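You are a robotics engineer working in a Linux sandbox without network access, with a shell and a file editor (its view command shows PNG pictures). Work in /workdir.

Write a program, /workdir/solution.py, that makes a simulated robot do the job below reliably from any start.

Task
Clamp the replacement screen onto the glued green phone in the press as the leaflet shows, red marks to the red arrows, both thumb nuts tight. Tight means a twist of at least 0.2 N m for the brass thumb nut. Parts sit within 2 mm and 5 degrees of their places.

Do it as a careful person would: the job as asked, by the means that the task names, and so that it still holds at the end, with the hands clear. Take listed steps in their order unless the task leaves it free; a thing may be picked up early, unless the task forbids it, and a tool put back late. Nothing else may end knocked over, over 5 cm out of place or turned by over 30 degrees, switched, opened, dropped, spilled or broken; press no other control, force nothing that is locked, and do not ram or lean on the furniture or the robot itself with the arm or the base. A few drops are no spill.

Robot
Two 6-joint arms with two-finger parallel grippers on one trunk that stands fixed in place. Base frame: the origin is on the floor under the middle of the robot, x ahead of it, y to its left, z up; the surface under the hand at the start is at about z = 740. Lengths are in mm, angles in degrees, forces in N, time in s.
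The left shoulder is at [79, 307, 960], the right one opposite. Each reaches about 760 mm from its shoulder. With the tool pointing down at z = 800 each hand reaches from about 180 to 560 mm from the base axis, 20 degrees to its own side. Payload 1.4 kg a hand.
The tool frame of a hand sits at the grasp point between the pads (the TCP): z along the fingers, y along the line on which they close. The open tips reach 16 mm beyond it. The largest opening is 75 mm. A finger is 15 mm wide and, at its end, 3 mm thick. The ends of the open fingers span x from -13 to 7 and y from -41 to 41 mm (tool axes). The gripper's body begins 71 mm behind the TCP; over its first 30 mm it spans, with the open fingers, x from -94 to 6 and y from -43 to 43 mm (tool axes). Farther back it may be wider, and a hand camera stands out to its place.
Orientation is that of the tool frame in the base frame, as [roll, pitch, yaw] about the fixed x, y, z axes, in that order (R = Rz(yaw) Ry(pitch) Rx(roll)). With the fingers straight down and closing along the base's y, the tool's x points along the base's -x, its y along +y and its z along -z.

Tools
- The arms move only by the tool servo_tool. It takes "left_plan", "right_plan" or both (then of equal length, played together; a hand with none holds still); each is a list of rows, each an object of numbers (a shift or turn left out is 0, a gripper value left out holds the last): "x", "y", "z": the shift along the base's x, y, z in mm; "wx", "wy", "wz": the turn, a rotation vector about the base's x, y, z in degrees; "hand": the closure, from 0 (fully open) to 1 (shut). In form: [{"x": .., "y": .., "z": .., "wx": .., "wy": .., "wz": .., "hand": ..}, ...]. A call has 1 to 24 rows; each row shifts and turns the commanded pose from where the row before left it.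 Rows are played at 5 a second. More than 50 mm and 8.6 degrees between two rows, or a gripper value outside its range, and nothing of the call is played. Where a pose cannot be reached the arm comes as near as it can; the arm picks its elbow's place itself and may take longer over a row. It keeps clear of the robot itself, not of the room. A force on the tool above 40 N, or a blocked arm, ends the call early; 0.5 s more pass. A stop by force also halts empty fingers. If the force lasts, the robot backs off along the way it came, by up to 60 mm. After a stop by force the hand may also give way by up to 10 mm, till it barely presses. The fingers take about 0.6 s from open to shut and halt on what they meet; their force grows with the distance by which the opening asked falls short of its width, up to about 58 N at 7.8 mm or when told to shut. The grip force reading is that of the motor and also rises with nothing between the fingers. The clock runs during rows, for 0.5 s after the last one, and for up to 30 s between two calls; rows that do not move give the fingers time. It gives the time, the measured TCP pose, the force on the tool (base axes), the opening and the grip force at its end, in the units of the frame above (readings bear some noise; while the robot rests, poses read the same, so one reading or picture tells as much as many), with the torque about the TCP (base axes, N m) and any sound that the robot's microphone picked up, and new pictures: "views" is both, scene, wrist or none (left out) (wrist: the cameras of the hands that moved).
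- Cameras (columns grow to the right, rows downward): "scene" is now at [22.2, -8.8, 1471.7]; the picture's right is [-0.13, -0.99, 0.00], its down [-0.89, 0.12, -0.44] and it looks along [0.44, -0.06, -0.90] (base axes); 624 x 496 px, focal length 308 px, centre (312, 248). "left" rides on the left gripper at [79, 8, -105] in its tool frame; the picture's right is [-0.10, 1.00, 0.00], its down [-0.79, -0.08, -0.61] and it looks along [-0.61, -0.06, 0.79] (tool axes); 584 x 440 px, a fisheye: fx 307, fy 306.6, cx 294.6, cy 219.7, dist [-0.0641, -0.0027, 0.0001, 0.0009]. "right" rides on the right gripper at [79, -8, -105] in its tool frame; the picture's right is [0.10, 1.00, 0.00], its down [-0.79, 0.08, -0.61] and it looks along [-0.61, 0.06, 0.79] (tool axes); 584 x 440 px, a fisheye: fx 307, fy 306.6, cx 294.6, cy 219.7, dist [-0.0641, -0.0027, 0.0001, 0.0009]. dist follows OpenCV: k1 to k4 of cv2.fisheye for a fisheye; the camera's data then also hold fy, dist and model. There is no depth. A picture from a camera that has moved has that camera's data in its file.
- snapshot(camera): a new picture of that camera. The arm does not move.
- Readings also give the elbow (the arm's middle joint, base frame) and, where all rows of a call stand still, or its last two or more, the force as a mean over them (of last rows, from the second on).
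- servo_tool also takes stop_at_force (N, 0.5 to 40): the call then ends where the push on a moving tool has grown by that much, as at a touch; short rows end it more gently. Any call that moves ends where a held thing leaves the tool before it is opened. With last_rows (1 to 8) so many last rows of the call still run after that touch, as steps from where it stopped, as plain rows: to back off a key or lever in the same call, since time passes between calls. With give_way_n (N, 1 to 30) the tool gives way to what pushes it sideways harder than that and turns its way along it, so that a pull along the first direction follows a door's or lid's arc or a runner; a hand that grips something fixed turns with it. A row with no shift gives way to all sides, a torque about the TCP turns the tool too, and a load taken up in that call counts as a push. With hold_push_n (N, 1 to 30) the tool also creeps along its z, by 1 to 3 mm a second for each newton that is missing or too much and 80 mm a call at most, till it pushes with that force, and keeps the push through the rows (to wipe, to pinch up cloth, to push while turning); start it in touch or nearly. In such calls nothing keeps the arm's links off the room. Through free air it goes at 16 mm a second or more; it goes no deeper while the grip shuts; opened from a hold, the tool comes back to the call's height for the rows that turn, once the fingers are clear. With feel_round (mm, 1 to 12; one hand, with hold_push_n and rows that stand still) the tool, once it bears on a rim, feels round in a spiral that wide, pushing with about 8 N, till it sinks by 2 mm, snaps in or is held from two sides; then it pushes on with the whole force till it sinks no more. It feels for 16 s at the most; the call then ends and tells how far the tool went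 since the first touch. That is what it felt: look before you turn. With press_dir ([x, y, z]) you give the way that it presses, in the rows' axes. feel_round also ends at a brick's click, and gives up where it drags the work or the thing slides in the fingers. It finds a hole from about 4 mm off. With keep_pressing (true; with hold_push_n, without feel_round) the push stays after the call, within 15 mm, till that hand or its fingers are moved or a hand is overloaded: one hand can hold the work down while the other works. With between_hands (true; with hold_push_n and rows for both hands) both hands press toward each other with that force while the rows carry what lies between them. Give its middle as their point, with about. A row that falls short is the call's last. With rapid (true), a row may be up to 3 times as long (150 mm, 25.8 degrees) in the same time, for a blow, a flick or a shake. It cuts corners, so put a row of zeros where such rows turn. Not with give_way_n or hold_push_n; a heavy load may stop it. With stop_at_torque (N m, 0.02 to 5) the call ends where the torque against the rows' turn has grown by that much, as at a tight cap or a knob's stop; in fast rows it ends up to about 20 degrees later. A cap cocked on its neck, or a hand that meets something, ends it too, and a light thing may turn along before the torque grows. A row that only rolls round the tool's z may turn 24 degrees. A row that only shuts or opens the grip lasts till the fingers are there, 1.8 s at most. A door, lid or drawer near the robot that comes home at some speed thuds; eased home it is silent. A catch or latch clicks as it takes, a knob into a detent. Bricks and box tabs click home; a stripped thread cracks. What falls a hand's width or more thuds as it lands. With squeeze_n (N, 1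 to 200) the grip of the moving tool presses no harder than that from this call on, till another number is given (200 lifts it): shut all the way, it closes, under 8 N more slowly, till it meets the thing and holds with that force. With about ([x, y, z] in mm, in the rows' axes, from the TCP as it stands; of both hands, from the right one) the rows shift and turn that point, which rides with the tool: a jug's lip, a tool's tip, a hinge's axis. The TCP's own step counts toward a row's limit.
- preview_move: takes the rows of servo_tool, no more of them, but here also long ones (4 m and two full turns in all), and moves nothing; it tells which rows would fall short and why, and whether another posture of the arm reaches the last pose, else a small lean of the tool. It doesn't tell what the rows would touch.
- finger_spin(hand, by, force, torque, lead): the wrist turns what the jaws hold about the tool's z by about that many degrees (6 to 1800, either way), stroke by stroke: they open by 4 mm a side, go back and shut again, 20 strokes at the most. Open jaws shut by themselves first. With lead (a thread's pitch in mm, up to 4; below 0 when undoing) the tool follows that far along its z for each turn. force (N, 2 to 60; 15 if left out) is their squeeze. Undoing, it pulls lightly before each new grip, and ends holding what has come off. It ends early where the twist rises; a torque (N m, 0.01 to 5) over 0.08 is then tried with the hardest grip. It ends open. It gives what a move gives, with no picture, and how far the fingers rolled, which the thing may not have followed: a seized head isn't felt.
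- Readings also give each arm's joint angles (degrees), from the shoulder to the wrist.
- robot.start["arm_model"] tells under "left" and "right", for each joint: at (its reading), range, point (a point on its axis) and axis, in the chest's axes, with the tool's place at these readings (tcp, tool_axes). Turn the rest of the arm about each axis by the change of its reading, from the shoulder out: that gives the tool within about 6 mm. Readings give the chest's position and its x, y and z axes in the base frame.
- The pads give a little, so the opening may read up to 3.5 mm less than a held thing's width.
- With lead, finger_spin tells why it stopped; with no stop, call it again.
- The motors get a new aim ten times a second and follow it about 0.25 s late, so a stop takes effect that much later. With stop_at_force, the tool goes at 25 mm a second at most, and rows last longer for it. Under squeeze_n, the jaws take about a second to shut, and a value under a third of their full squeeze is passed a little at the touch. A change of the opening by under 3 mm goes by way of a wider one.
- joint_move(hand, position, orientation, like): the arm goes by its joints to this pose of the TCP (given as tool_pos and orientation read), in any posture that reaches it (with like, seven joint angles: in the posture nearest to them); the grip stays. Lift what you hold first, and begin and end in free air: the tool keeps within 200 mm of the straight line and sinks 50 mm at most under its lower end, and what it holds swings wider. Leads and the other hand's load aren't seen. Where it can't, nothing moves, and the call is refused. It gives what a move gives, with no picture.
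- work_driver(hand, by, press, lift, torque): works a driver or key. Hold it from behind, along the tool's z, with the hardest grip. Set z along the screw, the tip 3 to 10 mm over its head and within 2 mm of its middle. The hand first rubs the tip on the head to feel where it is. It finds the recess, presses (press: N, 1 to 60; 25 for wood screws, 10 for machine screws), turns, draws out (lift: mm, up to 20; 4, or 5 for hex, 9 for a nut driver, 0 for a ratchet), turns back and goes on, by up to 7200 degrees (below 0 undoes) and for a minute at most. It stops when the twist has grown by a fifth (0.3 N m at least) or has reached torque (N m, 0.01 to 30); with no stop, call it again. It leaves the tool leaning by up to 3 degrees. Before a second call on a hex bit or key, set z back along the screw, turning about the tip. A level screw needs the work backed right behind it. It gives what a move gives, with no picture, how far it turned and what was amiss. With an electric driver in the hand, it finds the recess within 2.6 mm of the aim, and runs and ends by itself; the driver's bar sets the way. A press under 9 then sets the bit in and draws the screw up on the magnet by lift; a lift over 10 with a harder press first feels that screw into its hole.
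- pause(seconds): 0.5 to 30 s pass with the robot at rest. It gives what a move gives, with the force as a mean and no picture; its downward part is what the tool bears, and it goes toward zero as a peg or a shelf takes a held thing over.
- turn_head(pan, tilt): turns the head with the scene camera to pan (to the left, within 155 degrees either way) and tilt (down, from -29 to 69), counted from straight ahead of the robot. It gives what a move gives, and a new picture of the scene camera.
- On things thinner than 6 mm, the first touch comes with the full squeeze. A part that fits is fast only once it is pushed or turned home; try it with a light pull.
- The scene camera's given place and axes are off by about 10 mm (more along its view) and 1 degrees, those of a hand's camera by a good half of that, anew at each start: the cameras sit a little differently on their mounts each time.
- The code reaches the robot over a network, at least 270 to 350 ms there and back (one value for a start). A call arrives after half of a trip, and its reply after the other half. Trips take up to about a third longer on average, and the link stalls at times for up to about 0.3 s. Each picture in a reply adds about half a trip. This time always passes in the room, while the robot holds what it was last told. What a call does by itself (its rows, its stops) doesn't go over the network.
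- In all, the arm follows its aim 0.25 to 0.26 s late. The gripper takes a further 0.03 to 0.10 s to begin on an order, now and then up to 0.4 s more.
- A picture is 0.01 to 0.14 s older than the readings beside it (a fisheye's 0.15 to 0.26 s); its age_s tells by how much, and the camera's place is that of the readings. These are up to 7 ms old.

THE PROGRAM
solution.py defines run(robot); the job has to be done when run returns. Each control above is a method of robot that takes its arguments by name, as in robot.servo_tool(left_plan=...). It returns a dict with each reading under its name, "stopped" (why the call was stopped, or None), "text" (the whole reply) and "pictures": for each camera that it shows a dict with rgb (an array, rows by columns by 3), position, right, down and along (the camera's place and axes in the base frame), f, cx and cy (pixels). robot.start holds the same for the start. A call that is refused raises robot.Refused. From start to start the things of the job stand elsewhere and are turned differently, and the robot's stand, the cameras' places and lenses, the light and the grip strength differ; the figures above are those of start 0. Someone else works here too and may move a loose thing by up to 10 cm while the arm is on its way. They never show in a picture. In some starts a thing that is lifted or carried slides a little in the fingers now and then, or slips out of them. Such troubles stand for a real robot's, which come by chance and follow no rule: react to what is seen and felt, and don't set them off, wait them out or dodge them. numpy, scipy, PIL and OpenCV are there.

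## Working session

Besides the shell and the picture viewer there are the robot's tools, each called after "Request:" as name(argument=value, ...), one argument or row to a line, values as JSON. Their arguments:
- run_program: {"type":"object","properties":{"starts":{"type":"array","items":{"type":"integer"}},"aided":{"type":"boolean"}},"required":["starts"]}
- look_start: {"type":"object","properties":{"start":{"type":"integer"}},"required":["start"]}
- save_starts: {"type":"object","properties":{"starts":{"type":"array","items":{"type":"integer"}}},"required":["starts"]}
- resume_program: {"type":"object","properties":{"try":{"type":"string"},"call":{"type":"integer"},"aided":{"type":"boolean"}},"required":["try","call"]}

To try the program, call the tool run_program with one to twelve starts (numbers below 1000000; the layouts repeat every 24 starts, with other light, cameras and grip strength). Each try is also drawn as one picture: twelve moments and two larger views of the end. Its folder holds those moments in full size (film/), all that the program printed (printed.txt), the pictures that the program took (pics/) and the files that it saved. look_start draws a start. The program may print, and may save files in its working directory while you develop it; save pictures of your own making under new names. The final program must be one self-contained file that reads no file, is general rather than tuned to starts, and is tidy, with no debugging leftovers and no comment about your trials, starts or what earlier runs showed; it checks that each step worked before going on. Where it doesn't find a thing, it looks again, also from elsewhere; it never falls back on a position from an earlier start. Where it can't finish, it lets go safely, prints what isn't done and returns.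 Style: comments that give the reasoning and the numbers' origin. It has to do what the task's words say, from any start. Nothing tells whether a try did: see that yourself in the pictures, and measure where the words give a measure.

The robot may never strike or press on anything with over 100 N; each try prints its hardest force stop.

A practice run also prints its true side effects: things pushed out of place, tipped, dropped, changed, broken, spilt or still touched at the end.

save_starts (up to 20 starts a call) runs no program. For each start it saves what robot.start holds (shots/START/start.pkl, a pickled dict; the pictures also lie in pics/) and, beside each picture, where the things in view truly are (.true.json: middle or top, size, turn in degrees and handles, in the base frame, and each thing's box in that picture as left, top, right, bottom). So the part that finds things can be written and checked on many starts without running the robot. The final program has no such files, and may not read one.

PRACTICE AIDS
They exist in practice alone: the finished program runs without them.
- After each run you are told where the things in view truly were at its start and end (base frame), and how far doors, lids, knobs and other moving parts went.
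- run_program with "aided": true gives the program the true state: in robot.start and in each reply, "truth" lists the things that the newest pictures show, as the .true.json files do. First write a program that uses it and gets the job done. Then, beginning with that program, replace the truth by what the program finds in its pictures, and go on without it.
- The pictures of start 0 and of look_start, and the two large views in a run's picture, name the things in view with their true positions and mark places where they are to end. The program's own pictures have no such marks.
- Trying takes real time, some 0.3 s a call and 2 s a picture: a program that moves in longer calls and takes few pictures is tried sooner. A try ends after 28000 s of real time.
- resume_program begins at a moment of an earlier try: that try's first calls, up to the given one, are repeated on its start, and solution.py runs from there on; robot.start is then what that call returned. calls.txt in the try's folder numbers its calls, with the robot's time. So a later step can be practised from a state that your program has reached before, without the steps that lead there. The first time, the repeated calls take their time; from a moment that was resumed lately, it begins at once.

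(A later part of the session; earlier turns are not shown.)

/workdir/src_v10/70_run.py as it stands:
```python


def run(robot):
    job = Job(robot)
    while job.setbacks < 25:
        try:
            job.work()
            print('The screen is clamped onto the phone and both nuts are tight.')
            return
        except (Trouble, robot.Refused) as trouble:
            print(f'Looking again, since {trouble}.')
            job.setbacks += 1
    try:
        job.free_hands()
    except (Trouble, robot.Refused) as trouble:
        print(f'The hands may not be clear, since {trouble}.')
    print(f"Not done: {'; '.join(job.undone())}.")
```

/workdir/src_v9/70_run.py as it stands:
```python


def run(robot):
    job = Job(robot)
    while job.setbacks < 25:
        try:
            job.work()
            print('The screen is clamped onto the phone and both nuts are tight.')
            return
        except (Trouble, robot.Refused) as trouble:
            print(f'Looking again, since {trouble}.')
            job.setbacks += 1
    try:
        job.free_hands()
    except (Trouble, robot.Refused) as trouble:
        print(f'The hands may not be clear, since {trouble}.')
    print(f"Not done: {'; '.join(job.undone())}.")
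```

```bash
cd /workdir && cat src/50_job.py
```

```text
# ---------------------------------------------------------------- finding and handling things

# Per part: the board it waits on and how far up that board (mm); its top over the press's when in
# place; how far it slides down brackets or studs; how far the fingertips reach down its side; the
# height over its place at which it is let go, which keeps the fingertips off the part below
# and nearly 4 mm over the glue; the squeeze (N).
Part = namedtuple('Part', 'board row top guide depth gap squeeze')
PARTS = {PHONE: Part(GREY_BOARD, -46, 7, 4, 5.5, .5, 30),
         SCREEN: Part(GREY_BOARD, 50, 7.5, 0, 3.8, 7, 20),
         PAD: Part(BLACK_BOARD, -4, 13, 0, 4.6, 1, 20),
         PLATE: Part(BLACK_BOARD, 84, PLATE_TOP, STUD_TOP - 13, 6.3, 6, 40)}
NUT_DEPTH = NUT_HEAD - 1                # of the fingertips, down a nut's knurled head
NUT_SLIDE = 9.0                         # of a nut down its stud, before the thread takes
NUT_LEAD = 1.0                          # of the M6 thread, per turn
FREE = (10, 10, 10, 4, 4, 4)            # how far (mm, degrees) a fit may stray when nothing is known,
LYING = (10, 10, .3, .4, .4, 4)         # when the thing's plane is known,
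LOOSE_NUT = (10, 10, 1.5, .4, .4, 4)    # for a nut far from where the arm has learned its posture,
UPRIGHT = (10, 10, .1, .1, .1, .1)      # for a stud,
GRIPPED = (6, .15, 6, 3, 8, 3)          # and when it sits between the pads


class Bench(Body):
    """Knows where things are, and picks them up and sets them down."""

    def __init__(self, robot):
        super().__init__(robot)
        self.places = {}                # the last known pose of the press, the boards and the parts
        self.nuts = []                  # the poses of the nuts that lie loose
        self.stack = {}                 # the parts in the press, with their poses in its frame
        self.on_stud = {}               # per arm whose stud has its nut: the degrees that it has been turned
        self.homes = {}                 # where the press or a board stood, from `origin`, before it was drawn near
        self.fumbled = 0                # how many nuts have been taken up and not set down as planned
        self.doubted = []               # places where a nut has been looked for in vain
        self.misses = 0                 # how often in a row the fingers have failed to get hold
        self.setbacks = 0               # after each, first looks are taken from another place

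    # Where the robot stands among these places: each survey shifts them all by the scene camera's error.
    origin = property(lambda self: (self.left.anchor + self.right.anchor) / 2)

    def park(self, *arms):
        """Beside the boards, where the scene camera sees past the arms."""
        for arm in arms:
            spot = arm.anchor @ shift(250, 470 * arm.side, 880)
            arm.rise().go(pinch(spot, 0, arm.bearing(spot))).wait()

    def make_room(self, arm):
        """Parks the other arm, and starts both from fresh aims."""
        self.park(self.other(arm))
        self.play()
        self.retake_aims()

    def stud(self, arm):
        """The top of the stud on an arm's side."""
        studs = [self.places[PRESS] @ shift(x, 0, STUD_TOP) for x in (-STUD_X, STUD_X)]
        return shift(*max(studs, key=lambda stud: stud[1, 3] * arm.side)[:3, 3])

    def nut_top(self, arm):
        """How far the nut on an arm's stud stands over that stud."""
        return max(-NUT_SLIDE - self.on_stud[arm] / 360 * NUT_LEAD, PLATE_TOP - STUD_TOP) + NUT_HEIGHT

    def other(self, arm):
        return self.left if arm is self.right else self.right

    def arm_for(self, place):
        return min(self.arms, key=lambda arm: apart(arm.foot, place))

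    def ground(self, place):
        """The height of the table, or of what covers it there."""
        tops = [(shape, self.places[shape]) for shape in (GREY_BOARD, BLACK_BOARD, PRESS)]
        tops += [(shape, self.places[PRESS] @ seat) for shape, seat in self.stack.items()]
        return max([top[2, 3] for shape, top in tops if outside(hull_of(shape.at(top)), place) < 4], default=TABLE)

    def survey(self):
        """Finds all that lies loose with the scene camera, from other head poses if need be."""
        for pan, tilt in np.roll([(0, 58), (-12, 54), (12, 62)], -self.setbacks, 0).tolist():
            picture = Picture(self.take(self.robot.turn_head(pan=pan, tilt=tilt))['pictures']['scene'])
            missing = self.find_things(picture)
            if not missing:
                return
        raise Trouble(f'the {missing.name} is nowhere to be seen')

    def find_things(self, picture):
        """Notes the places of the things in a scene picture; gives the first that isn't there."""
        camera = picture.camera

        def find(shape, middle, height, reach, least):
            plane = inv(camera) @ shift(*middle[:2, 3], height)
            pattern = self.press_seen_from(camera, True) if shape is PRESS else shape
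            rough = [picture.search(pattern, plane, reach, (yaw - 5, yaw, yaw + 5), 2.5) for yaw in range(0, 360, 15)]
            fine = [picture.search(pattern, seen, (8, 8), range(-3, 4), 1.5, (.97, .985, 1, 1.015, 1.03))
                    for _, seen in sorted(rough, key=lambda hit: hit[0])[-6:]]
            score, seen = max(fine, key=lambda hit: hit[0])
            seen[:3, 3] *= (height - camera[2, 3]) / (camera[2, :3] @ seen[:3, 3])
            where = level(camera @ seen, height)
            if shape not in (PRESS, PHONE, SCREEN) and where[1, 0] > 0:     # both ends are alike
                where = where @ turn('z', 180)
            if shape is PRESS and self.stack and where[:2, 0] @ middle[:2, 0] < 0:      # its arrows may be hidden
                where = where @ turn('z', 180)
            if score > least:
                self.places[shape] = where
            return score > least

        # The searches span what the arms can reach, round a point 500 mm ahead of the robot.
        reach = (160, 160) if self.stack else (280, 400)
        if not find(PRESS, self.places.get(PRESS, shift(500)), PRESS_TOP, reach, .25):
            return PRESS
        loose = [shape for shape in PARTS if shape not in self.stack]
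        for shape in loose:
            # A part that is needed later may lie hidden under one that has slipped out of the fingers.
            if not find(shape, shift(500), RIB_TOP + shape.height, (280, 600), .25):
                if shape is loose[0] or shape not in self.places:
                    return shape
        for shape in (PHONE, PAD):
            board = PARTS[shape].board
            if not find(board, self.places.get(board, self.places[shape]), BOARD_TOP, (130, 130), .4):
                return board
        covers = [shape.at(inv(camera) @ self.places[shape]) for shape in loose]
        covers += [NUT.at(inv(camera) @ over(self.stud(arm), self.nut_top(arm))) for arm in self.on_stud]
        nuts = []
        for score, seen in picture.nut_spots(inv(camera) @ shift(500, 0, TABLE + 13), (320, 600), covers):
            # It lies on the highest thing in its line of sight.
            tops = np.array([PRESS_TOP + PLATE_TOP, PRESS_TOP, BOARD_TOP, TABLE]) + NUT_HEIGHT
            places = [shift(*on_plane(shift(z=top - 2), camera, camera @ seen), top) for top in tops]
            nut = next(nut for nut in places if self.ground(nut) > nut[2, 3] - NUT_HEIGHT - 2)
            # A hand reaches about 700 mm from its arm's foot, and this camera errs by up to 60 out there.
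            away = apart(self.arm_for(nut).foot, nut)
            doubts = (away > 700) + sum(apart(nut, place) < 30 for place in self.doubted)
            if away < 760 and abs(nut[1, 3]) < 580:
                nuts.append((score * .7 ** doubts, nut))
        self.nuts = [nut for _, nut in sorted(nuts, key=lambda hit: -hit[0])[:2 - len(self.on_stud)]]
        return NUT if len(self.nuts) + len(self.on_stud) < 2 else None

    def vantage(self, arm, tool):
        """The pose for a first look at a thing, varied with each setback."""
        varied = tool @ shift(*[(0, 0, 0), (10, 20, -10), (10, -20, -10), (20, 0, -25)][self.setbacks % 4])
        return aloft(varied if arm.reaches(varied, margin=10) else tool)

    def look(self, arm):
        """Plays what is queued and takes the hand's picture, once the arm has come to rest."""
        if arm.rows:
            arm.wait()
        self.play()
        return self.picture(arm.name)

    def see(self, arm, picture, shape, guess, reach=6, stray=FREE, covers=()):
        """Fits a thing that lies within `reach` mm of the guess in a hand's picture."""
        covers = arm.covers() + [carry(inv(arm.camera), cloud) for cloud in covers]
        expected, wide, metal = inv(arm.camera) @ guess, reach > 10, shape in (NUT, NUT_TOP, STUD)
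        yaws = (0,) if metal else np.arange(-12, 13, 3) if wide else (-3, -1.5, 0, 1.5, 3)
        pattern = nut_silhouette(np.eye(4), inv(expected)[:3, 3]) if shape is NUT else shape

        def search(*scales):
            return picture.search(pattern, expected, (reach, reach), yaws, 1.5 if wide else .8, scales, covers)[1]

        def fits(starts, passes):
            spread = np.diag(np.square(stray))
            return [picture.fit(shape, start, expected if stray is GRIPPED else start, spread, covers, reaches)
                    for start in starts for reaches in passes]

        starts = [search(1)]
        if wide and stray is FREE:      # it may lie higher, lower or aslant
            starts += [search(.92, .96), search(1.04, 1.08, 1.14)]
            starts += [starts[0] @ turn(axis, by) for axis in 'xy' for by in (-12, 12)]
        fit = max(fits(starts, [(5, 4, 3, 2, 2)] + [(10, 7, 5, 4, 3, 2, 2)] * wide), key=lambda fit: fit.hits)
        if shape in (PAD, PLATE):       # the two edges of the near wall look alike, and may have been mixed up
            fit = max(fits([fit.seen @ shift(x) for x in (0, -2, 2)], [(2, 2, 2)]), key=lambda fit: fit.share)
        self.note(arm, picture, shape, guess, fit, 0)  #DEV
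        if fit.share < (.4 if metal or PLATE in self.stack else .55) or fit.hits < min(.15 * len(shape.points), 20):
            raise Trouble(f'the {shape.name} is not where it was expected')
        return fit

    def press_seen_from(self, camera, with_plate):
        """The press, less the edges that the parts in it hide. The plate hides most, so it stands in for them."""
        if not self.stack:
            return PRESS
        eye = (inv(self.places[PRESS]) @ camera)[:3, 3]
        areas = [hull_of(shadow(shape.at(seat), eye)) for shape, seat in self.stack.items()]
        samples = PRESS.samples[[all(outside(area, shift(*spot)) > 1.2 for area in areas)
                                 for spot in shadow(PRESS.points, eye)]]
        if with_plate and PLATE in self.stack:
            samples = np.r_[samples, np.c_[carry(self.stack[PLATE], PLATE.points), PLATE.samples[:, 3:]]]
        return Shape(PRESS.name, PRESS.rim, PRESS.height, samples)

    def see_press(self, arm, picture, reach=6, with_plate=True):
        """Gives the press's pose. An arm's own idea of a place is off by up to 15 mm, so it is tied to it."""
        press = self.places[PRESS]
        covers = [arm.load.at(arm.tool @ arm.held)] if arm.load else []
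        covers += [NUT.at(over(self.stud(side), self.nut_top(side))) for side in self.on_stud if reach <= 10]
        fit = self.see(arm, picture, self.press_seen_from(arm.camera, with_plate), press, reach, covers=covers)
        if reach <= 10 or PLATE not in self.stack:
            arm.learn(PRESS, fit, PRESS_TOP)
        seen = arm.camera @ fit.seen
        arm.anchor = shift(*-on_plane(shift(*press[:3, 3]), arm.camera, seen)) @ arm.anchor
        self.places[PRESS] = flat(*press[:3, 3], yaw_of(seen))
        return self.see_press(arm, picture) if reach > 10 and self.stack else arm.camera @ fit.seen

    def see_part(self, arm, picture, shape, guess, reach):
        """The pose of a loose part. One that lies flat on its ribs also tells the arm its posture."""
        fit = self.see(arm, picture, shape, guess, reach)
        where = arm.camera @ fit.seen
        if abs(where[2, 3] - shape.height - RIB_TOP) < 4 and tilt_of(where) < 3 and self.ground(where) == BOARD_TOP:
            arm.learn(shape, fit, RIB_TOP + shape.height)
            return level(arm.camera @ fit.seen)
        return level(where) if tilt_of(where) < 2 else where

    def see_board(self, board):
        """The scene camera leaves a board's place unsure by 2 cm, so a hand goes over its front to look."""
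        arm, front = self.arm_for(self.places[board]), shift(*carry(self.places[board], (0, -40, 0)))
        self.park(self.other(arm))
        arm.open_to(45).travel(self.vantage(arm, pinch(front, 0, arm.bearing(front), self.tilt_for(arm, front) + 3)))
        fit = self.see(arm, self.look(arm), board, self.places[board], 35, LYING)
        self.places[board] = level(arm.camera @ fit.seen, BOARD_TOP)
        return self.places[board]

    def see_nut(self, arm, picture, guess, reach, shape=NUT):
        guess = flat(*guess[:3, 3], direction(arm.camera, guess))
        fit = self.see(arm, picture, shape, guess, reach, LOOSE_NUT if shape is NUT else LYING)
        return shift(*(arm.camera @ fit.seen)[:3, 3])

    def see_load(self, arm, picture, reach=6):
        """Measures how the held thing sits in the fingers."""
        guess = arm.tool @ shift(y=-arm.held[1, 3]) @ arm.held
        # A nut is too small to show its distance.
        shape, stray = (NUT_TOP, LYING) if arm.load is NUT else (arm.load, GRIPPED)
        arm.held = arm.mount @ self.see(arm, picture, shape, guess, reach, stray).seen

    def grasp(self, arm, tool, shape, where, squeeze):
        """Closes the fingers on a thing, from just above it, and lifts it."""
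        opening = arm.opening
        self.misses += 1
        for _ in range(6):
            blocked = not self.settle(arm.go(tool, .15).wait(), tool, 2, .9, 12)
            if blocked:     # a finger that has landed on something beside it may slide off as it closes in
                self.settle(arm.open_to(shape.width + 2, 3), tool, 2, .9, 3)
            self.shut(squeeze, arm)
            width = arm.opening
            print('shut', shape.name, arm.opening, (inv(where) @ arm.tips)[:3, 3], 'blocked' * blocked)  #DEV
            if arm.grips(shape.width):
                self.misses = 0
                arm.load, arm.held, arm.taken_at = shape, inv(arm.tool) @ where, arm.tool
                arm.rise()
                return
            if blocked or shape is not SCREEN:
                break
            # The thin screen is easily passed over, or the wider phone under it is caught instead.
            tool = over(tool, (arm.tool - tool)[2, 3] + np.sign(width - shape.width))
            arm.open_to(opening, 3)
        raise Trouble(f'the fingers shut to {width:.0f} mm, not on the {shape.name}')

    def shove(self, arm, *places):
        """Moves the shut fingertips slowly from one place to another."""
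        start, end = (pinch(place, 0, arm.bearing(place), self.tilt_for(arm, *places)) for place in places)
        self.settle(arm.open_to(0).travel(start).wait(), start, 3, 1.5)
        arm.go(end, .08).rise()
        self.play()

    def let_go(self, arm):
        arm.slacken().open_to(arm.opening + 25, 3).rise()
        arm.load = None

    def depth_on(self, shape, where):
        """On the stack the fingertips have to stay over the phone, which is wider than screen and pad."""
        on_stack = shape in (SCREEN, PAD) and self.ground(where) > PRESS_TOP
        return PARTS[shape].depth - 1.1 * on_stack

    def grip_on(self, arm, shape, where, tilt):
        """A tool pose across a part's middle, camera to the arm's own side; None if out of reach."""
        options = itertools.product((0, 3, -3, 6, -6, 9, -9, 12, -12), (0, 1.5, -1.5, 3, -3))
        for twist, lean in sorted(options, key=lambda option: abs(option[0]) + 3 * abs(option[1])):
            tool = pinch(where, self.depth_on(shape, where), 90 - 90 * arm.side + twist, tilt, lean)
            if arm.reaches(tool):
                return tool

    def reach_out(self, arm, depth, *places):
        """The least outward tilt with which a hand gets to all these places."""
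        for tilt in range(0, 52, 3):
            if arm.reaches(*[pinch(place, depth, arm.bearing(place), tilt) for place in places], margin=10 - tilt / 12):
                return tilt
        return np.inf

    def tilt_for(self, arm, *places):
        tilt = self.reach_out(arm, NUT_DEPTH, *places)
        if tilt == np.inf:
            self.doubted += places
            raise Trouble(f'what lies at {places[0][:2, 3].round()} is out of reach')
        return tilt

    def room_round(self, nut):
        """How far (mm) from its place a nut may be looked for without the other one being taken for it."""
        return min([45] + [max(apart(nut, other) / 2, 15) for other in self.nuts if apart(nut, other) > 1])

    def find_nut(self, arm, nut, tilt=0, twists=(0, 45, -45, 90, -90)):
        """Brings the open hand over a loose nut, turned by the first of these angles that leaves room
        for the fingers and tilted by at least that much. Gives the nut's pose, so turned, and the tilt."""
        def crowding(twist):
            fingers = [nut @ turn('z', arm.bearing(nut) + twist) @ shift(y=aside) for aside in (-26, 26)]
            return (not arm.reaches(pinch(nut, NUT_DEPTH, arm.bearing(nut) + twist, tilt)),
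                    max(nut[2, 3] - NUT_HEAD, *map(self.ground, fingers)))

        where, twist = nut, min(twists, key=crowding)
        self.doubted.append(nut)
        arm.open_to(45)
        for above, reach in ((60, self.room_round(nut)), (18, 8)):
            tilt = max(tilt, self.tilt_for(arm, where))
            tool = over(pinch(where, NUT_DEPTH, arm.bearing(where) + twist, tilt), above)
            arm.travel(self.vantage(arm, tool)) if reach > 10 else arm.go(tool, .5)
            where = self.see_nut(arm, self.look(arm), level(where, nut[2, 3]), reach)
        self.doubted.pop()
        return where @ turn('z', arm.bearing(where) + twist), tilt

    def pick_nut(self, arm, nut, tilt, depth=NUT_DEPTH):
        """Lifts a loose nut, with the hand tilted as it will have to be where the nut is going."""
        where, tilt = self.find_nut(arm, nut, tilt)
        self.fumbled += 1
        # Tilted fingers touch with their near corner, which has to come abreast of the nut's middle.
        self.grasp(arm, pinch(where @ shift(5 * np.sin(np.radians(tilt))), depth, 0, tilt), NUT, where, 50)
        self.nuts = [other for other in self.nuts if other is not nut]

    def set_down(self, arm, tool):
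        """Lays the held thing on the table, a board or its ribs."""
        self.settle(arm.travel(over(tool, 12)).go(over(tool, .5), .1).wait(), over(tool, .5), 3, 1.5, 3)
        self.let_go(arm)
        self.play()

    def shelve_nut(self, nut):
        """Moves a nut to the free front of a board, well away from the press. Gives its new pose."""
        boards = [self.places[board] for board in [BLACK_BOARD] + [GREY_BOARD] * (SCREEN in self.stack)]
        board = min(boards, key=lambda board: apart(self.arm_for(board).foot, nut))
        arm, others = self.arm_for(board), [other for other in self.nuts if other is not nut]
        spots = [shift(*carry(board, (x, -78, NUT_HEIGHT))) for x in (-65, 0, 65)]
        spot = max(spots, key=lambda spot: (all(apart(spot, other) > 50 for other in others),
                                            apart(spot, self.places[PRESS])))
        if apart(nut, spot) < 15:
            return nut
        self.make_room(arm)
        # This deep the fingers also get hold of the head of a nut that lies hub up.
        self.pick_nut(arm, nut, self.tilt_for(arm, spot), NUT_HEIGHT - 4 if self.fumbled else NUT_DEPTH)
        self.set_down(arm, self.holding_nut_at(arm, spot))
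        self.fumbled -= 1
        self.nuts.append(spot)
        return spot

    def holding_nut_at(self, arm, place):
        """The tool pose that brings the held nut to a place and points away from the arm's foot."""
        return place @ turn('z', arm.bearing(place) - yaw_of(inv(arm.held)) - 180) @ inv(arm.held)

    def clear_way(self, *clouds):
        """Takes the loose nuts out of the area that these point clouds span."""
        for nut in list(self.nuts):
            if self.ground(nut) == TABLE and outside(hull_of(*clouds), nut) < NUT_RADIUS + 12:
                self.shelve_nut(nut)

    def drag(self, arms, move):
        """Shifts what these hands grip, and lets go. Gives the shift that was made."""
        starts, way = {arm: arm.tool for arm in arms}, move[:2, 3]
        asked = made = np.zeros(2)
        # A hand that trails far, or has to push with twice what the loaded press takes, has met something.
        while (way - made) @ way > 3 * np.linalg.norm(way) and np.linalg.norm(asked - made) < 55:
            asked = asked + (way - made) * min(.6, 9 / np.linalg.norm(way - made))
            for arm in arms:
                aim = arm.solve(shift(*asked) @ starts[arm])[0]
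                aim[3:5] += (arm.aim - arm.joints)[3:5]     # the wrist yields by 5 mm a newton, which is made up for
                arm.aim_at(np.clip(aim, -JOINT_LIMITS, JOINT_LIMITS), 1)
            self.play()
            made = np.mean([(arm.tool - starts[arm])[:2, 3] for arm in arms], 0)
            print('drag', way, asked, made, [arm.force for arm in arms], [round((arm.tool - starts[arm])[2, 3]) for arm in arms])  #DEV
            if max(np.linalg.norm(arm.force[:2]) for arm in arms) > 22:
                break
        for arm in arms:        # unloaded first, or the hands would jump when they open
            arm.slacken().wait()
        self.play()
        made = np.mean([(arm.tool - starts[arm])[:2, 3] for arm in arms], 0)
        for arm in arms:
            arm.slacken().open_to(45, 3).rise()
        self.play()
        return shift(*made)
```

```bash
cd /workdir && sed -n 1,320p src/60_steps.py
```

```text
# ---------------------------------------------------------------- the job

# The twist (N m) that a nut must resist beyond the arm's own friction: twice the 0.2 that is asked,
# since that friction scatters by up to 0.1. The hardest grip holds up to about 0.8.
TIGHT = .42


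class Job(Bench):
    def __init__(self, robot):
        super().__init__(robot)
        self.friction = {arm: [] for arm in self.arms}      # the twists read while the nuts ran free
        self.tuned = self.clamped = False

    def work(self):
        """Does whatever is still to do, from a fresh look at the bench."""
        self.free_hands()
        self.orient()
        for shape in PARTS:
            if shape not in self.stack:
                self.lay(shape)
        for arm in (self.right, self.left):
            if arm not in self.on_stud:
                self.put_nut_on(arm)
        if not self.clamped:
            self.clamp()
        self.tidy_up()

    def undone(self):
        steps = [f'the {shape.name} is not in the press' for shape in PARTS if shape not in self.stack]
        steps += [f'the {arm.name} stud has no nut' for arm in self.arms if arm not in self.on_stud]
        return steps + ['the press or a board is not back in its place' if self.clamped else 'the nuts are not tight']

    def free_hands(self):
        """What is still held goes back to where it was taken from."""
        self.play()
        for arm in self.arms:
            if arm.load and arm.grips(arm.load.width):
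                self.set_down(arm, arm.taken_at)
            elif arm.load or arm.opening < 70:
                self.let_go(arm)
        self.park(*self.arms)
        self.play()

    def orient(self):
        """Finds the things, and tunes both hands' cameras on their fingers and on the press."""
        self.survey()
        if not self.tuned:
            for arm in self.arms:
                pictures = Picture(self.robot.start['pictures'][arm.name]), self.picture(arm.name)
                arm.mount = inv(max(map(arm.find_mount, pictures), key=lambda fit: fit.hits).seen)
            self.tuned = True
        for arm in self.arms:
            arm.open_to(75).travel(self.vantage(arm, shift(y=35 * arm.side) @ self.on_stud_pose(arm, -55)))
        for arm in self.arms:
            self.see_press(arm, self.look(arm), 85)

    # -------- the press is drawn to where both arms can work on it, and pushed back at the end

    def on_stud_pose(self, arm, depth, *others):
        """The tool pose on an arm's stud, tilted enough to reach it and these other places."""
        stud = self.stud(arm)
        tilt = self.reach_out(arm, depth, stud, *others) + 3
        if tilt == np.inf:
            raise Trouble('the press stands out of reach')
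        # Upright hands stay parallel, since their bodies would meet beyond the studs.
        return pinch(stud, depth, arm.bearing(stud) * min(1, tilt / 30), tilt)

    def slide_press(self, goal):
        """Both hands take the press by its studs, or by the nuts on them."""
        move = shift(*(goal - self.places[PRESS])[:2, 3])
        top = max([PARTS[shape].top for shape in self.stack], default=0)

        def tool(arm):
            depth = NUT_DEPTH - self.nut_top(arm) if arm in self.on_stud else min(20, STUD_TOP - top - 3)
            return self.on_stud_pose(arm, depth, move @ self.stud(arm))

        self.park(*self.arms)
        self.play()
        for arm in self.arms:
            arm.open_to(50).travel(aloft(tool(arm)))
        tools = {}
        for arm in self.arms:       # each hand goes by its own view of the press
            self.see_press(arm, self.look(arm), 30)
            tools[arm] = tool(arm)
        self.homes.setdefault(PRESS, inv(self.origin) @ self.places[PRESS])
        for arm in self.arms:
            arm.travel(tools[arm]).wait()
        for arm in self.arms:
            self.settle(arm, tools[arm], 2, 2)
        self.shut(200 if self.stack else 35, *self.arms)
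        print('studs', [arm.opening for arm in self.arms])  #DEV
        if not all(arm.grips(NUT.width if arm in self.on_stud else 6) for arm in self.arms):
            raise Trouble('a hand has missed its stud')
        self.places[PRESS] = self.drag(self.arms, move) @ self.places[PRESS]
        for arm in self.arms:
            self.see_press(arm, self.look(arm), 15)
        if apart(self.places[PRESS], goal) > 15:
            raise Trouble('the press has not come along')

    def tidy_up(self):
        """What was drawn near goes back, to within 2 or 3 cm of where it stood."""
        for shape, home in reversed(self.homes.items()):
            way = (self.origin @ home - (self.places[PRESS] if shape is PRESS else self.see_board(shape)))[:2, 3]
            print('away', shape.name, way)  #DEV
            if np.linalg.norm(way) > 28:
                move = shift(*way * (1 - 15 / np.linalg.norm(way)))
                self.slide_press(move @ self.places[PRESS]) if shape is PRESS else self.slide_board(shape, move)
        self.park(*self.arms)
        self.play()

    def work_tilt(self, press, margin):
        """The least tilt with which both hands lay parts into a press that stands there, if they
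        also reach straight down onto their nuts; else None."""
        studs = {arm: shift(*(press @ inv(self.places[PRESS]) @ self.stud(arm))[:3, 3]) for arm in self.arms}
        if all(arm.reaches(pinch(stud, 0, arm.bearing(stud)), margin=margin) for arm, stud in studs.items()):
            for tilt in (8, 12, 16, 20):
                if all(arm.reaches(pinch(press, 0, 90 - 90 * arm.side, tilt), margin=margin) for arm in self.arms):
                    return tilt

    def draw_press_near(self):
        """Unless both hands can work on the press, slides it to the nearest free spot where they can."""
        press = self.places[PRESS]
        if (self.work_tilt(press, 0 if self.stack else 8) or 99) <= 16:
            return
        boards = [hull_of(board.at(self.places[board]), board.at(self.pull_for(shape) @ self.places[board]))
                  for shape, board in ((SCREEN, GREY_BOARD), (PLATE, BLACK_BOARD))]
        # The table is known to go on as far as the nearest thing on it.
        nearest = min([board[:, 0, 0].min() for board in boards] + [nut[0, 3] for nut in self.nuts])
        options = []
        for x, y in itertools.product(np.arange(max(nearest + 15, 370), 500, 10), range(-100, 101, 10)):
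            spot = flat(x, y, PRESS_TOP, yaw_of(self.homes.get(PRESS, press)))
            tilt = self.work_tilt(spot, 12)
            if tilt:
                way = hull_of(PRESS.at(press), *[PRESS.at(shift(y=aside) @ spot) for aside in (-15, 15)])
                overlap = sum(cv2.intersectConvexConvex(way, board)[0] for board in boards)
                options.append((apart(press, spot) + 6 * tilt + overlap / 5, spot))
        if not options:
            raise Trouble('there is no room for the press within reach')
        spot = min(options, key=lambda option: option[0])[1]
        self.clear_way(PRESS.at(press), PRESS.at(spot))
        self.slide_press(spot)

    # -------- the parts

    def pull_for(self, shape, tilt=12):
        """The shift toward its arm that brings a loose part within reach."""
        where = self.places[shape]
        arm = self.arm_for(self.places[PARTS[shape].board])
        if shape not in self.stack:
            way = (arm.foot - where)[:2, 3] / apart(arm.foot, where)
            for length in range(0, 150, 5):
                if self.grip_on(arm, shape, shift(*way * length) @ where, tilt) is not None:
                    return shift(*way * (length + 15 if length else 0))
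        return np.eye(4)

    def slide_board(self, board, move):
        """Shifts a board by a rib of its front row, which is free by then."""
        arm = self.arm_for(self.places[board])
        where = self.see_board(board)
        self.homes.setdefault(board, inv(self.origin) @ where)
        row = min(part.row for part in PARTS.values() if part.board is board)
        ribs = [flat(x, row, RIB_TOP - BOARD_TOP, 90) for x in (-RIB_X, RIB_X)]
        rib = min(ribs, key=lambda rib: apart(where @ rib, arm.foot))
        tilt = self.tilt_for(arm, *[shift(*(place @ rib)[:3, 3]) for place in (where, move @ where)]) + 3
        tool = pinch(where @ rib, 6.5, 0, tilt)
        self.settle(arm.open_to(30).travel(over(tool, 12)).go(tool, .15).wait(), tool, 3, 1)
        self.shut(45, arm)
        print('rib', arm.opening)  #DEV
        if not arm.grips(RIB_WIDTH):
            raise Trouble(f'the fingers have missed the rib of the {board.name}')
        move, area = self.drag([arm], move), hull_of(board.at(where))
        self.places = {shape: move @ place if outside(area, place) < 0 else place
                       for shape, place in self.places.items()}
        self.nuts = [move @ nut if nut[2, 3] > TABLE + NUT_HEIGHT and outside(area, nut) < 20 else nut
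                     for nut in self.nuts]

    def ribs_of(self, shape):
        """The pose of a part that waits on its ribs."""
        return self.places[PARTS[shape].board] @ shift(0, PARTS[shape].row, RIB_TOP - BOARD_TOP + shape.height)

    def crowding(self, shape, where):
        """By how many mm the ground under the fingers is too high for a grip across a part at this place."""
        fingers = [where @ shift(x, side * (shape.width / 2 + aside))
                   for x in (-10, 10) for aside in (4, 11) for side in (-1, 1)]
        return max(0, *[self.ground(finger) - finger[2, 3] + min(shape.height - 2, 2) for finger in fingers])

    def pick_part(self, arm, shape, grip):
        """grip: gives the tool pose for a part's pose, or None. Tells whether there was one."""
        where = self.places[shape]
        arm.open_to(75)
        for above, reach in ((60, 45), (14, 10), (0, 0)):
            tool = grip(where)
            if tool is None:
                return False
            if above:
                arm.travel(self.vantage(arm, over(tool, above))) if reach > 10 else arm.go(over(tool, above), .5)
                self.places[shape] = where = self.see_part(arm, self.look(arm), shape, where, reach)
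        fallen = self.ground(where) < PRESS_TOP and (tilt_of(where) > 3 or where[2, 3] < RIB_TOP + shape.height - 3)
        if self.misses % 4 == 3 and self.ground(where) < PRESS_TOP:
            self.shove_part(arm, shape)
            raise Trouble(f'the {shape.name} had to be pushed clear')
        if fallen or self.misses % 4:       # there may be no room beside it for wide open fingers
            self.settle(arm.open_to(shape.width + 7).go(over(tool, 14)).wait(), over(tool, 14), 1, 2)
        self.grasp(arm, tool, shape, where, PARTS[shape].squeeze)
        return True

    def shove_part(self, arm, shape):
        """Pushes a part lengthwise, the way that is free, so that an end comes clear of what lies against its side."""
        where, end = self.places[shape], shape.length / 2

        def hindrance(way):
            return (max(self.ground(where @ shift(way * x)) for x in (-end - 16, end + 45)),
                    -apart(where @ shift(way), self.places[PRESS]))

        way = min((-1, 1), key=hindrance)
        self.misses += 1
        self.shove(arm, *[shift(*carry(where, (way * (x - end), 0, -PARTS[shape].depth))) for x in (-16, 35)])

    def put_back(self, arm, shape):
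        """Takes a part that has strayed with whatever grip is in reach, and lays it on its ribs again."""
        self.see_board(PARTS[shape].board)
        spots = [self.ribs_of(shape) @ turn('z', by) for by in (0, 15, -15, 30, -30)]
        spots = [spot for spot in spots if self.grip_on(arm, shape, spot, 12) is not None] or spots
        options = itertools.product((0, 180), (0, 6, -6, 12, -12), range(0, 41, 8), (0, 5, -5, 10, -10, 15, -15))
        options = sorted(options, key=lambda option: np.abs(np.subtract(option, (0, 0, 12, 0))) @ (.05, 1, .5, 3))
        ends = []

        def grip(where):
            favoured = (0, 45, -45)[self.misses % 3]
            along = min(range(-45, 46, 15),
                        key=lambda x: 20 * round(self.crowding(shape, where @ shift(x))) + abs(x - favoured))
            for end, twist, tilt, lean in options:      # the raised finger too must reach down the part's side
                depth = self.depth_on(shape, where) + shape.width / 2 * abs(np.tan(np.radians(lean)))
                hold = pinch(shift(along), depth, 90 - 90 * arm.side + end + twist, tilt, lean)
                if arm.reaches(where @ hold):
                    ends[:] = [spot @ hold for spot in spots if arm.reaches(spot @ hold)]
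                    if ends:
                        return where @ hold

        if not self.pick_part(arm, shape, grip):
            raise Trouble(f'the {shape.name} lies out of reach')
        self.set_down(arm, ends[0])
        self.places[shape] = level(ends[0] @ arm.held)

    def check_load(self, arm, picture):
        """Close over the phone the screen's dark rim is lost, so it is fitted only if its marks have moved."""
        if arm.load is SCREEN:
            marks = arm.mount @ self.see(arm, picture, SCREEN_MARKS, arm.tool @ arm.held, 6, LYING).seen
            if np.linalg.norm(carry(marks, (-54, 0, 0)) - carry(arm.held, (-54, 0, 0))) < .5:
                return
        self.see_load(arm, picture)

    def seat(self, shape):
        """A part's place in the press's frame. The screen goes where the phone has come to lie."""
        return level(self.stack[PHONE] if shape is SCREEN else np.eye(4), PARTS[shape].top)

    def place_part(self, arm, shape):
        """Lines the held part up by pictures of it and the press, lowers it and lets it go."""
        part, seat = PARTS[shape], self.seat(shape)

        def tool(above):
            return over(self.places[PRESS] @ seat @ inv(arm.held), above)

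        def misfit(reach=6):
            picture = self.look(arm)
            self.see_load(arm, picture, 12) if reach > 6 else self.check_load(arm, picture)
            return inv(self.see_press(arm, picture, reach) @ seat) @ arm.tool @ arm.held

        def on_arc(above):      # from here the shoulder alone lowers the part to where it is to enter
            return arm.true_tool(arm.lowered(arm.solve(tool(entry))[0], entry - above))

        def off(q):
            return to_step(inv(tool(0) @ arm.held) @ arm.true_tool(q) @ arm.held)

        def error(q):
            height = off(q)[2]
            x, y, _, *turns = off(q if shape is SCREEN else arm.lowered(q, height - entry))
            return np.array([x, y, height - hover, *turns]) / (play, play, 1.5, 1.3, 1, play)

        arm.travel(self.vantage(arm, shift(-40) @ tool(part.guide + 20)))       # aside, or the part hides the press
        misfit(30)
        tips = [FINGERTIP + (x, y, 0) for x in (-5.5, 5.5) for y in (-shape.width / 2, shape.width / 2)]
        gap = part.gap + max(0, -carry(inv(arm.held), tips)[:, 2].min() - part.depth)
        entry = part.guide or gap
        hover = entry if shape is SCREEN else entry + 4
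        arm.travel(on_arc(hover + 8))
        misfit()
        arm.note_droop()
        arm.go(on_arc(hover), .1)
        for attempt in range(45):
            play = .5 + .01 * attempt       # the brackets leave 0.5 mm, and their edges guide a little
            misfit()
            print('misfit', off(arm.joints), error(arm.joints), arm.force, arm.aim - arm.joints)  #DEV
            if self.nudge(arm, error):
                continue
            if shape is SCREEN:
                break
            # An aim 13 mm beyond a touch presses with about 4 N, enough to slip past an edge.
            arm.sink(off(arm.joints)[2] - entry + (13 if part.guide else 1))
            seen = misfit()
            print('lowered', to_step(seen), shape.at(seen)[:, 2].max(), arm.force)  #DEV
            if shape.at(seen)[:, 2].max() < entry - 1.5 if part.guide else apart(seen, np.eye(4)) < play + .4:
                if part.guide and seen[2, 3] > gap + 2:
                    self.settle(arm.go(tool(gap), .1).wait(), tool(gap), 3, 1.5)
                break
            arm.go(on_arc(hover + 3)).go(on_arc(hover), .05)
        else:
            raise Trouble(f'the {shape.name} could not be lined up')
        self.let_go(arm)

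    def inspect(self, arm, shape):
        """Whether a part sits within 2 mm and 5 degrees of its place; only then it counts as in the press."""
        picture, seat = self.look(arm), self.seat(shape)
        pattern, stray = (SCREEN_MARKS, LYING) if shape is SCREEN else (shape, FREE)
        self.stack[shape] = seat        # for this look only: it hides some of the press's edges
        try:
            press = self.see_press(arm, picture, 10, with_plate=False)
            fit = self.see(arm, picture, pattern, press @ seat, 8, stray)
        except Trouble:
            return False
```

```bash
cd /workdir && sed -n 320,610p src/60_steps.py; cat src/70_run.py
```

```text
            return False
        finally:
            del self.stack[shape]
        off = inv(press @ seat) @ arm.camera @ fit.seen
        print('RESULT', shape.name, to_step(off))  #DEV
        limit = 2 if PARTS[shape].guide else 1.7        # this look errs by 0.3 mm, which matters where nothing guides
        if apart(off, np.eye(4)) < limit and off[2, 3] < 2.5 and max(tilt_of(off), abs(yaw_of(off))) < 5:
            self.stack[shape] = seat @ level(off, 0)
        return shape in self.stack

    def laying(self, shape):
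        """The arm that lays a part, and its tilt. The other arm gets out of the way."""
        arm = self.arm_for(self.places[PARTS[shape].board])
        self.make_room(arm)
        tools = {tilt: pinch(self.places[PRESS], 0, 90 - 90 * arm.side, tilt) for tilt in (8, 12, 16)}
        return arm, min([tilt for tilt, tool in tools.items() if arm.reaches(tool, margin=8)], default=20)

    def is_seated(self, shape):
        arm, tilt = self.laying(shape)
        arm.open_to(75).travel(aloft(pinch(self.places[PRESS], 0, 90 - 90 * arm.side, tilt)))
        return self.inspect(arm, shape)

    def lay(self, shape):
        """Brings a part from wherever it lies to its place in the press."""
        self.draw_press_near()
        board, press = PARTS[shape].board, self.places[PRESS]
        if apart(self.places[shape], press) < 45 and self.is_seated(shape):      # it may have slipped into place
            return
        on_press = cv2.intersectConvexConvex(hull_of(shape.at(self.places[shape])), hull_of(PRESS.at(press)))[0]
        if self.stack and (on_press or shape is PLATE and self.setbacks):
            below = list(self.stack)[-1]        # a part that has fallen may have knocked this one aside
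            if on_press:
                self.put_back(self.laying(shape)[0], shape)
            if not self.is_seated(below):
                raise Trouble(f'the {below.name} has been shifted')
        arm, tilt = self.laying(shape)

        def grip(where):
            if not self.misses and (apart(where, self.ribs_of(shape)) < 25 or self.crowding(shape, where) < 1):
                tool = self.grip_on(arm, shape, where, tilt)
                return self.grip_on(arm, shape, where, max(tilt, 12)) if tool is None else tool

        for _ in range(4):
            if self.pick_part(arm, shape, grip):
                self.place_part(arm, shape)
                if not self.inspect(arm, shape):
                    raise Trouble(f'the {shape.name} has not settled in its place')
                return
            where, move = self.places[shape], self.pull_for(shape, max(tilt, 12))
            if apart(where, self.ribs_of(shape)) > 25 or tilt_of(where) > 3 or not move[:2, 3].any():
                self.put_back(arm, shape)
            else:
                self.clear_way(board.at(self.places[board]), board.at(move @ self.places[board]))
                self.slide_board(board, move)
        raise Trouble(f'the {shape.name} lies out of reach')

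    # -------- the nuts

    def tip_nut_over(self, nut):
        """Tells whether a nut stood on its rim; if so, the shut fingers have tipped it onto its hub."""
        arm = self.arm_for(nut)
        self.park(self.other(arm))
        arm.open_to(75).travel(self.vantage(arm, pinch(nut, -60, arm.bearing(nut), self.tilt_for(arm, nut))))
        picture, plane = self.look(arm), inv(arm.camera) @ nut

        def search(lie):
            pattern = nut_silhouette(lie, inv(plane)[:3, 3])
            return picture.search(pattern, plane, [self.room_round(nut)] * 2, (0,), 1, covers=arm.covers())

        on_rim = shift(-NUT_HEAD / 2, 0, NUT_RADIUS - NUT_HEIGHT) @ turn('y', -90)      # its hub points along x
        hits = [(*search(turn('z', yaw) @ on_rim), yaw) for yaw in range(0, 360, 10)]
        score, seen, yaw = max(hits, key=lambda hit: hit[0])
        print('rim', picture.n, score, search(np.eye(4))[0], yaw)  #DEV
        if score < max(search(np.eye(4))[0] + .1, .5):
            return False
        self.shove(arm, *[shift(*carry(arm.camera @ seen @ turn('z', yaw), (x, 0, 5))) for x in (-24, 10)])
        return True

    def hub_is_up(self, nut):
        """Mirroring brass hides the hub from the camera, so the fingers feel how wide the nut's top is."""
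        arm = self.arm_for(nut)
        where, tilt = self.find_nut(arm, over(nut, NUT_HEAD - NUT_HEIGHT))
        for depth in np.arange(-5, 10, 2.5):       # from well above, as heights are some mm off
            tool = pinch(level(where, nut[2, 3]), depth, 0, tilt)
            self.settle(arm.go(tool, .15).wait(), tool, 2, 1)
            self.shut(15, arm)
            width = arm.opening
            print('felt', depth, width)  #DEV
            arm.open_to(45, 3)
            if width > HUB_RADIUS:
                return width < HUB_RADIUS + NUT_RADIUS
        raise Trouble('the fingers have missed a nut')

    def turn_nut_over(self, nut):
        """Rolls a nut onto its rim and, with a new grip, onto its hub. The hand can tilt by 47 degrees
        one way and 36 the other before it meets the board; the nut falls the rest of each quarter turn."""
        arm = self.arm_for(nut)
        where, _ = self.find_nut(arm, over(nut, NUT_HEAD - NUT_HEIGHT), twists=(-90 * arm.side,))
        heights = NUT_HEAD / 2, NUT_RADIUS, NUT_HEIGHT - NUT_HEAD / 2       # of the head's middle, in turn

        def tool(height, tilt):     # the tool tilts about that middle
            return level(where, BOARD_TOP + height) @ turn('y', 47 - tilt) @ pinch(shift(3), 2.5, 0, 47)

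        def roll(height, first, last):
            for tilt in np.linspace(first, last, 15):
                arm.go(tool(height, tilt))

        roll(22, 0, 47)
        for before, after in zip(heights, heights[1:]):
            self.settle(arm.go(tool(before, 47), .1).wait(), tool(before, 47), 2, 1)
            self.shut(50, arm)
            if not arm.grips(NUT.width):
                raise Trouble('the fingers have missed a nut')
            arm.go(tool(22, 47), .15)
            roll(22, 47, -36)
            self.settle(arm.go(tool(after + 2, -36), .08).wait(), tool(after + 2, -36), 4, 2.5, 1)
            print('rolled', arm.opening, arm.force)  #DEV
            arm.slacken().open_to(45, 3)
            # The fingers stay round a nut that stands on its rim, so that it can't roll off.
            roll(after + 3, -36, 47 if after == NUT_RADIUS else 0)
        arm.rise()
        self.play()

    def right_nut(self, nut):
        """A nut that has fallen may lie any way up. Gives its pose, once it is known to be upright."""
        if self.tip_nut_over(nut):
            raise Trouble('a nut had to be tipped off its rim')
        if self.tilt_for(self.arm_for(nut), nut) > 9:
            nut = self.shelve_nut(nut)
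        if self.hub_is_up(nut):
            self.turn_nut_over(self.shelve_nut(nut))
            raise Trouble('a nut had to be turned over')
        return nut

    def put_nut_on(self, side):
        """Sets a loose nut on the stud on one arm's side."""
        self.draw_press_near()
        stud = self.stud(side)

        def beyond(arm):        # feeling for the stud takes some reach to spare
            return shift(*carry(stud @ turn('z', arm.bearing(stud)), (10, 0, 0)))

        def easiest(nuts):
            ways = [(self.reach_out(arm, NUT_DEPTH, nut, beyond(arm)), arm, nut) for arm in self.arms for nut in nuts]
            return min(ways, key=lambda way: (way[0], way[1] is not side, apart(way[2], stud)))

        nut = easiest(self.nuts)[2]
        if self.fumbled:
            nut = self.right_nut(nut)
        if easiest([nut])[0] > 25:
            nut = self.shelve_nut(nut)
        arm = easiest([nut])[1]
        self.park(self.other(arm))
        self.pick_nut(arm, nut, self.tilt_for(arm, nut, beyond(arm)))
        self.slip_nut_on(arm, side)
        picture = self.look(arm)
        self.see_press(arm, picture, 20)
        self.see_nut(arm, picture, over(self.stud(side), NUT_HEIGHT - NUT_SLIDE), 4, NUT_TOP)
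        self.on_stud[side] = 0
        self.fumbled -= 1

    def see_stud(self, arm, picture, side):
        """Ties an arm to the place where it sees a stud stand out of the plate."""
        hole = over(self.stud(side), PLATE_TOP - STUD_TOP)
        edge = hole @ turn('z', direction(arm.camera, hole) - 90) @ shift(y=-4)
        seen = arm.camera @ self.see(arm, picture, STUD, edge @ turn('x', 90), 8, UPRIGHT).seen
        arm.anchor = shift(*-edge[:2, :2] @ on_plane(edge, arm.camera, seen)) @ arm.anchor

    def brass_hides_stud(self, arm, picture, side):
        """Whether all of a stud's upper end is behind a nut. In that mix brass gives over 55, steel nearly 0."""
        stud = self.stud(side) @ turn('z', direction(arm.camera, self.stud(side)))
        spots = carry(inv(arm.camera) @ stud, [[(0, y, -z) for z in range(2, 8)] for y in range(-4, 5)])
        return mixed(picture.sample(picture.rgb, picture.pixels(spots)), BRASS).mean(1).min() > 30

    def slip_nut_on(self, arm, side):
        """One camera can't tell a higher nut from a farther one, so the last 3 mm are felt for."""
        def tool(above):
            return self.holding_nut_at(arm, over(self.stud(side), NUT_HEIGHT + above))

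        def sunk():
            return (tool(0) - arm.tool)[2, 3]

        def rests_at(depth):        # what the nut rests on tells how high it sits in the fingers
            nut, top = arm.tool @ arm.held, PRESS_TOP + STUD_TOP + NUT_HEIGHT - depth
            arm.held = inv(arm.tool) @ pose((*on_plane(shift(z=top), arm.camera, nut), top), nut[:3, :3])

        def look():
            picture = self.look(arm)
            self.see_load(arm, picture, 8)
            return picture

        # Under a push the soft wrist lets the nut slide outward, so it is set on a little short.
        for aside, short in itertools.product((0, 0, 1, -1), (1.2, .5, 2.5)):
            arm.travel(tool(20))
            self.see_press(arm, look(), 25)
            arm.go(tool(14), .2)
            self.see_stud(arm, look(), side)
            offset = carry(turn('z', arm.bearing(self.stud(side))), (-short, aside, 0))
            self.settle(arm, shift(*offset) @ tool(5), .6, 2)
            self.bear_down(arm)
            print('rest', sunk(), (arm.tool @ arm.held - self.stud(side))[:2, 3], arm.force)  #DEV
            if sunk() < 4:      # on the stud's tip
                rests_at(0)
            if sunk() < 6:
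                self.bear_down(arm, feel_round=12)
            hidden = self.brass_hides_stud(arm, look(), side)
            # It also sinks if its hub slides down beside the stud, but then it is over 9 mm aside.
            beside = on_plane(over(self.stud(side), NUT_HEIGHT - NUT_SLIDE), arm.camera, arm.tool @ arm.held)
            print('hop', sunk(), beside, arm.force, hidden)  #DEV
            if 6 < sunk() < 13.5 and hidden and np.linalg.norm(beside) < 5.5:
                self.let_go(arm)
            elif sunk() > (12 if hidden else 8):        # on the plate
                rests_at(STUD_TOP - PLATE_TOP)
            arm.rise()
            self.play()
            self.retake_aims()
            if not arm.load:
                return
        raise Trouble('a nut would not go onto its stud')

    def on_nut(self, arm, yaw):
        """The upright tool pose on the nut of an arm's stud, turned that far from the wrist's middle."""
        return pinch(self.stud(arm), NUT_DEPTH - self.nut_top(arm), arm.bearing(self.stud(arm)) + yaw)

    def go_to_nut(self, arm):
        """Brings the open hand round the nut on its stud, turned back for a stroke."""
        self.park(self.other(arm))
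        self.play()
        nut = over(self.stud(arm), self.nut_top(arm))
        arm.open_to(45).travel(aloft(self.on_nut(arm, 90 - 25 * (self.setbacks % 3))))
        arm.anchor = shift(*(nut - self.see_nut(arm, self.look(arm), nut, 25, NUT_TOP))[:2, 3]) @ arm.anchor
        arm.travel(self.on_nut(arm, 90))

    def swing(self, arm, end, step):
        """Turns the tool about the stud. The wrist's roll axis is 44 mm off the fingers, so all joints move."""
        start = wrap(yaw_of(arm.true_tool(arm.goal)) - yaw_of(self.on_nut(arm, 0)))
        for yaw in np.linspace(start, end, int(abs(end - start) / step) + 2)[1:]:
            arm.go(self.on_nut(arm, yaw), 3)
        arm.wait()
        self.play(rapid=True)

    def grip_nut(self, arm, squeeze):
        self.swing(arm, 90, 23)
        self.settle(arm, self.on_nut(arm, 90), 2.5, 2.5, 3)
        self.shut(squeeze, arm)
        if not arm.grips(NUT.width):
            raise Trouble('the fingers have missed a nut on its stud')

    def spin_nut(self, arm, turns):
        """Runs a free nut down, half a turn at a time, till it has made so many in all."""
        if self.on_stud[arm] < 360 * turns:
            self.go_to_nut(arm)
        while self.on_stud[arm] < 360 * turns:
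            self.grip_nut(arm, 20)
            self.swing(arm, -90, 15.5)
            print('spin', arm.name, arm.torque[2], round((arm.aim - arm.joints)[5], 1), arm.force, arm.opening)  #DEV
            self.friction[arm].append(arm.torque[2])
            self.on_stud[arm] += 180
            arm.slacken().open_to(45, 2)

    def tighten_nut(self, arm, most):
        """Turns a nut on by so many degrees at most. Gives those it took to be tight, else infinity."""
        self.go_to_nut(arm)
        self.grip_nut(arm, 200)
        turned = twist = 0
        while turned < most and twist < TIGHT:
            # On the plate the twist grows by about 0.01 N m a degree.
            turned = min(most, turned + (6 if turned < 12 or twist > TIGHT / 2 else 12))
            self.swing(arm, 90 - turned, 7)
            twist = arm.torque[2] - np.median(self.friction[arm])
            print(' %d:%.2f/%.1f' % (turned, twist, (arm.aim - arm.joints)[5]), end='')  #DEV
        self.on_stud[arm] += turned
        print(' turns %.2f' % (self.on_stud[arm] / 360), arm.name, arm.force, arm.opening)  #DEV
        arm.slacken().open_to(45, 2)
        return turned if twist >= TIGHT else np.inf

    def clamp(self):
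        """The nuts meet the plate after about six turns. They come down by turns, in ever smaller
        steps: one that is far ahead tips the plate, and under such leverage the nuts creep loose."""
        self.draw_press_near()
        for arm, turns in ((self.left, 4.5), (self.right, 5), (self.left, 5.5), (self.right, 5.5)):
            self.spin_nut(arm, turns)
        took = {arm: np.inf for arm in self.arms}
        for arm in [self.right, self.left] * 10:
            if took[arm] == np.inf or took[self.other(arm)] < np.inf:       # a tight nut waits for the other
                took[arm] = self.tighten_nut(arm, max(90, 5.9 * 360 - self.on_stud[arm]))
            # Done only when both, after a while on their own, prove to be tight still.
            if max(took.values()) <= 24:        # the pads may slip by one flat of the knurl
                self.clamped = True
                return
        raise Trouble('the nuts do not stay tight')


def run(robot):
    """Works till the job is done, or gives up with the hands clear after 25 setbacks."""
    job = Job(robot)
    while job.setbacks < 25:
        try:
            job.work()
            print('The screen is clamped onto the phone and both nuts are tight.')
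            return
        except (Trouble, robot.Refused) as trouble:
            print(f'Looking again, since {trouble}.')
            job.setbacks += 1
    try:
        job.free_hands()
    except (Trouble, robot.Refused) as trouble:
        print(f'The hands may not be clear, since {trouble}.')
    print(f"Not done: {'; '.join(job.undone())}.")
```

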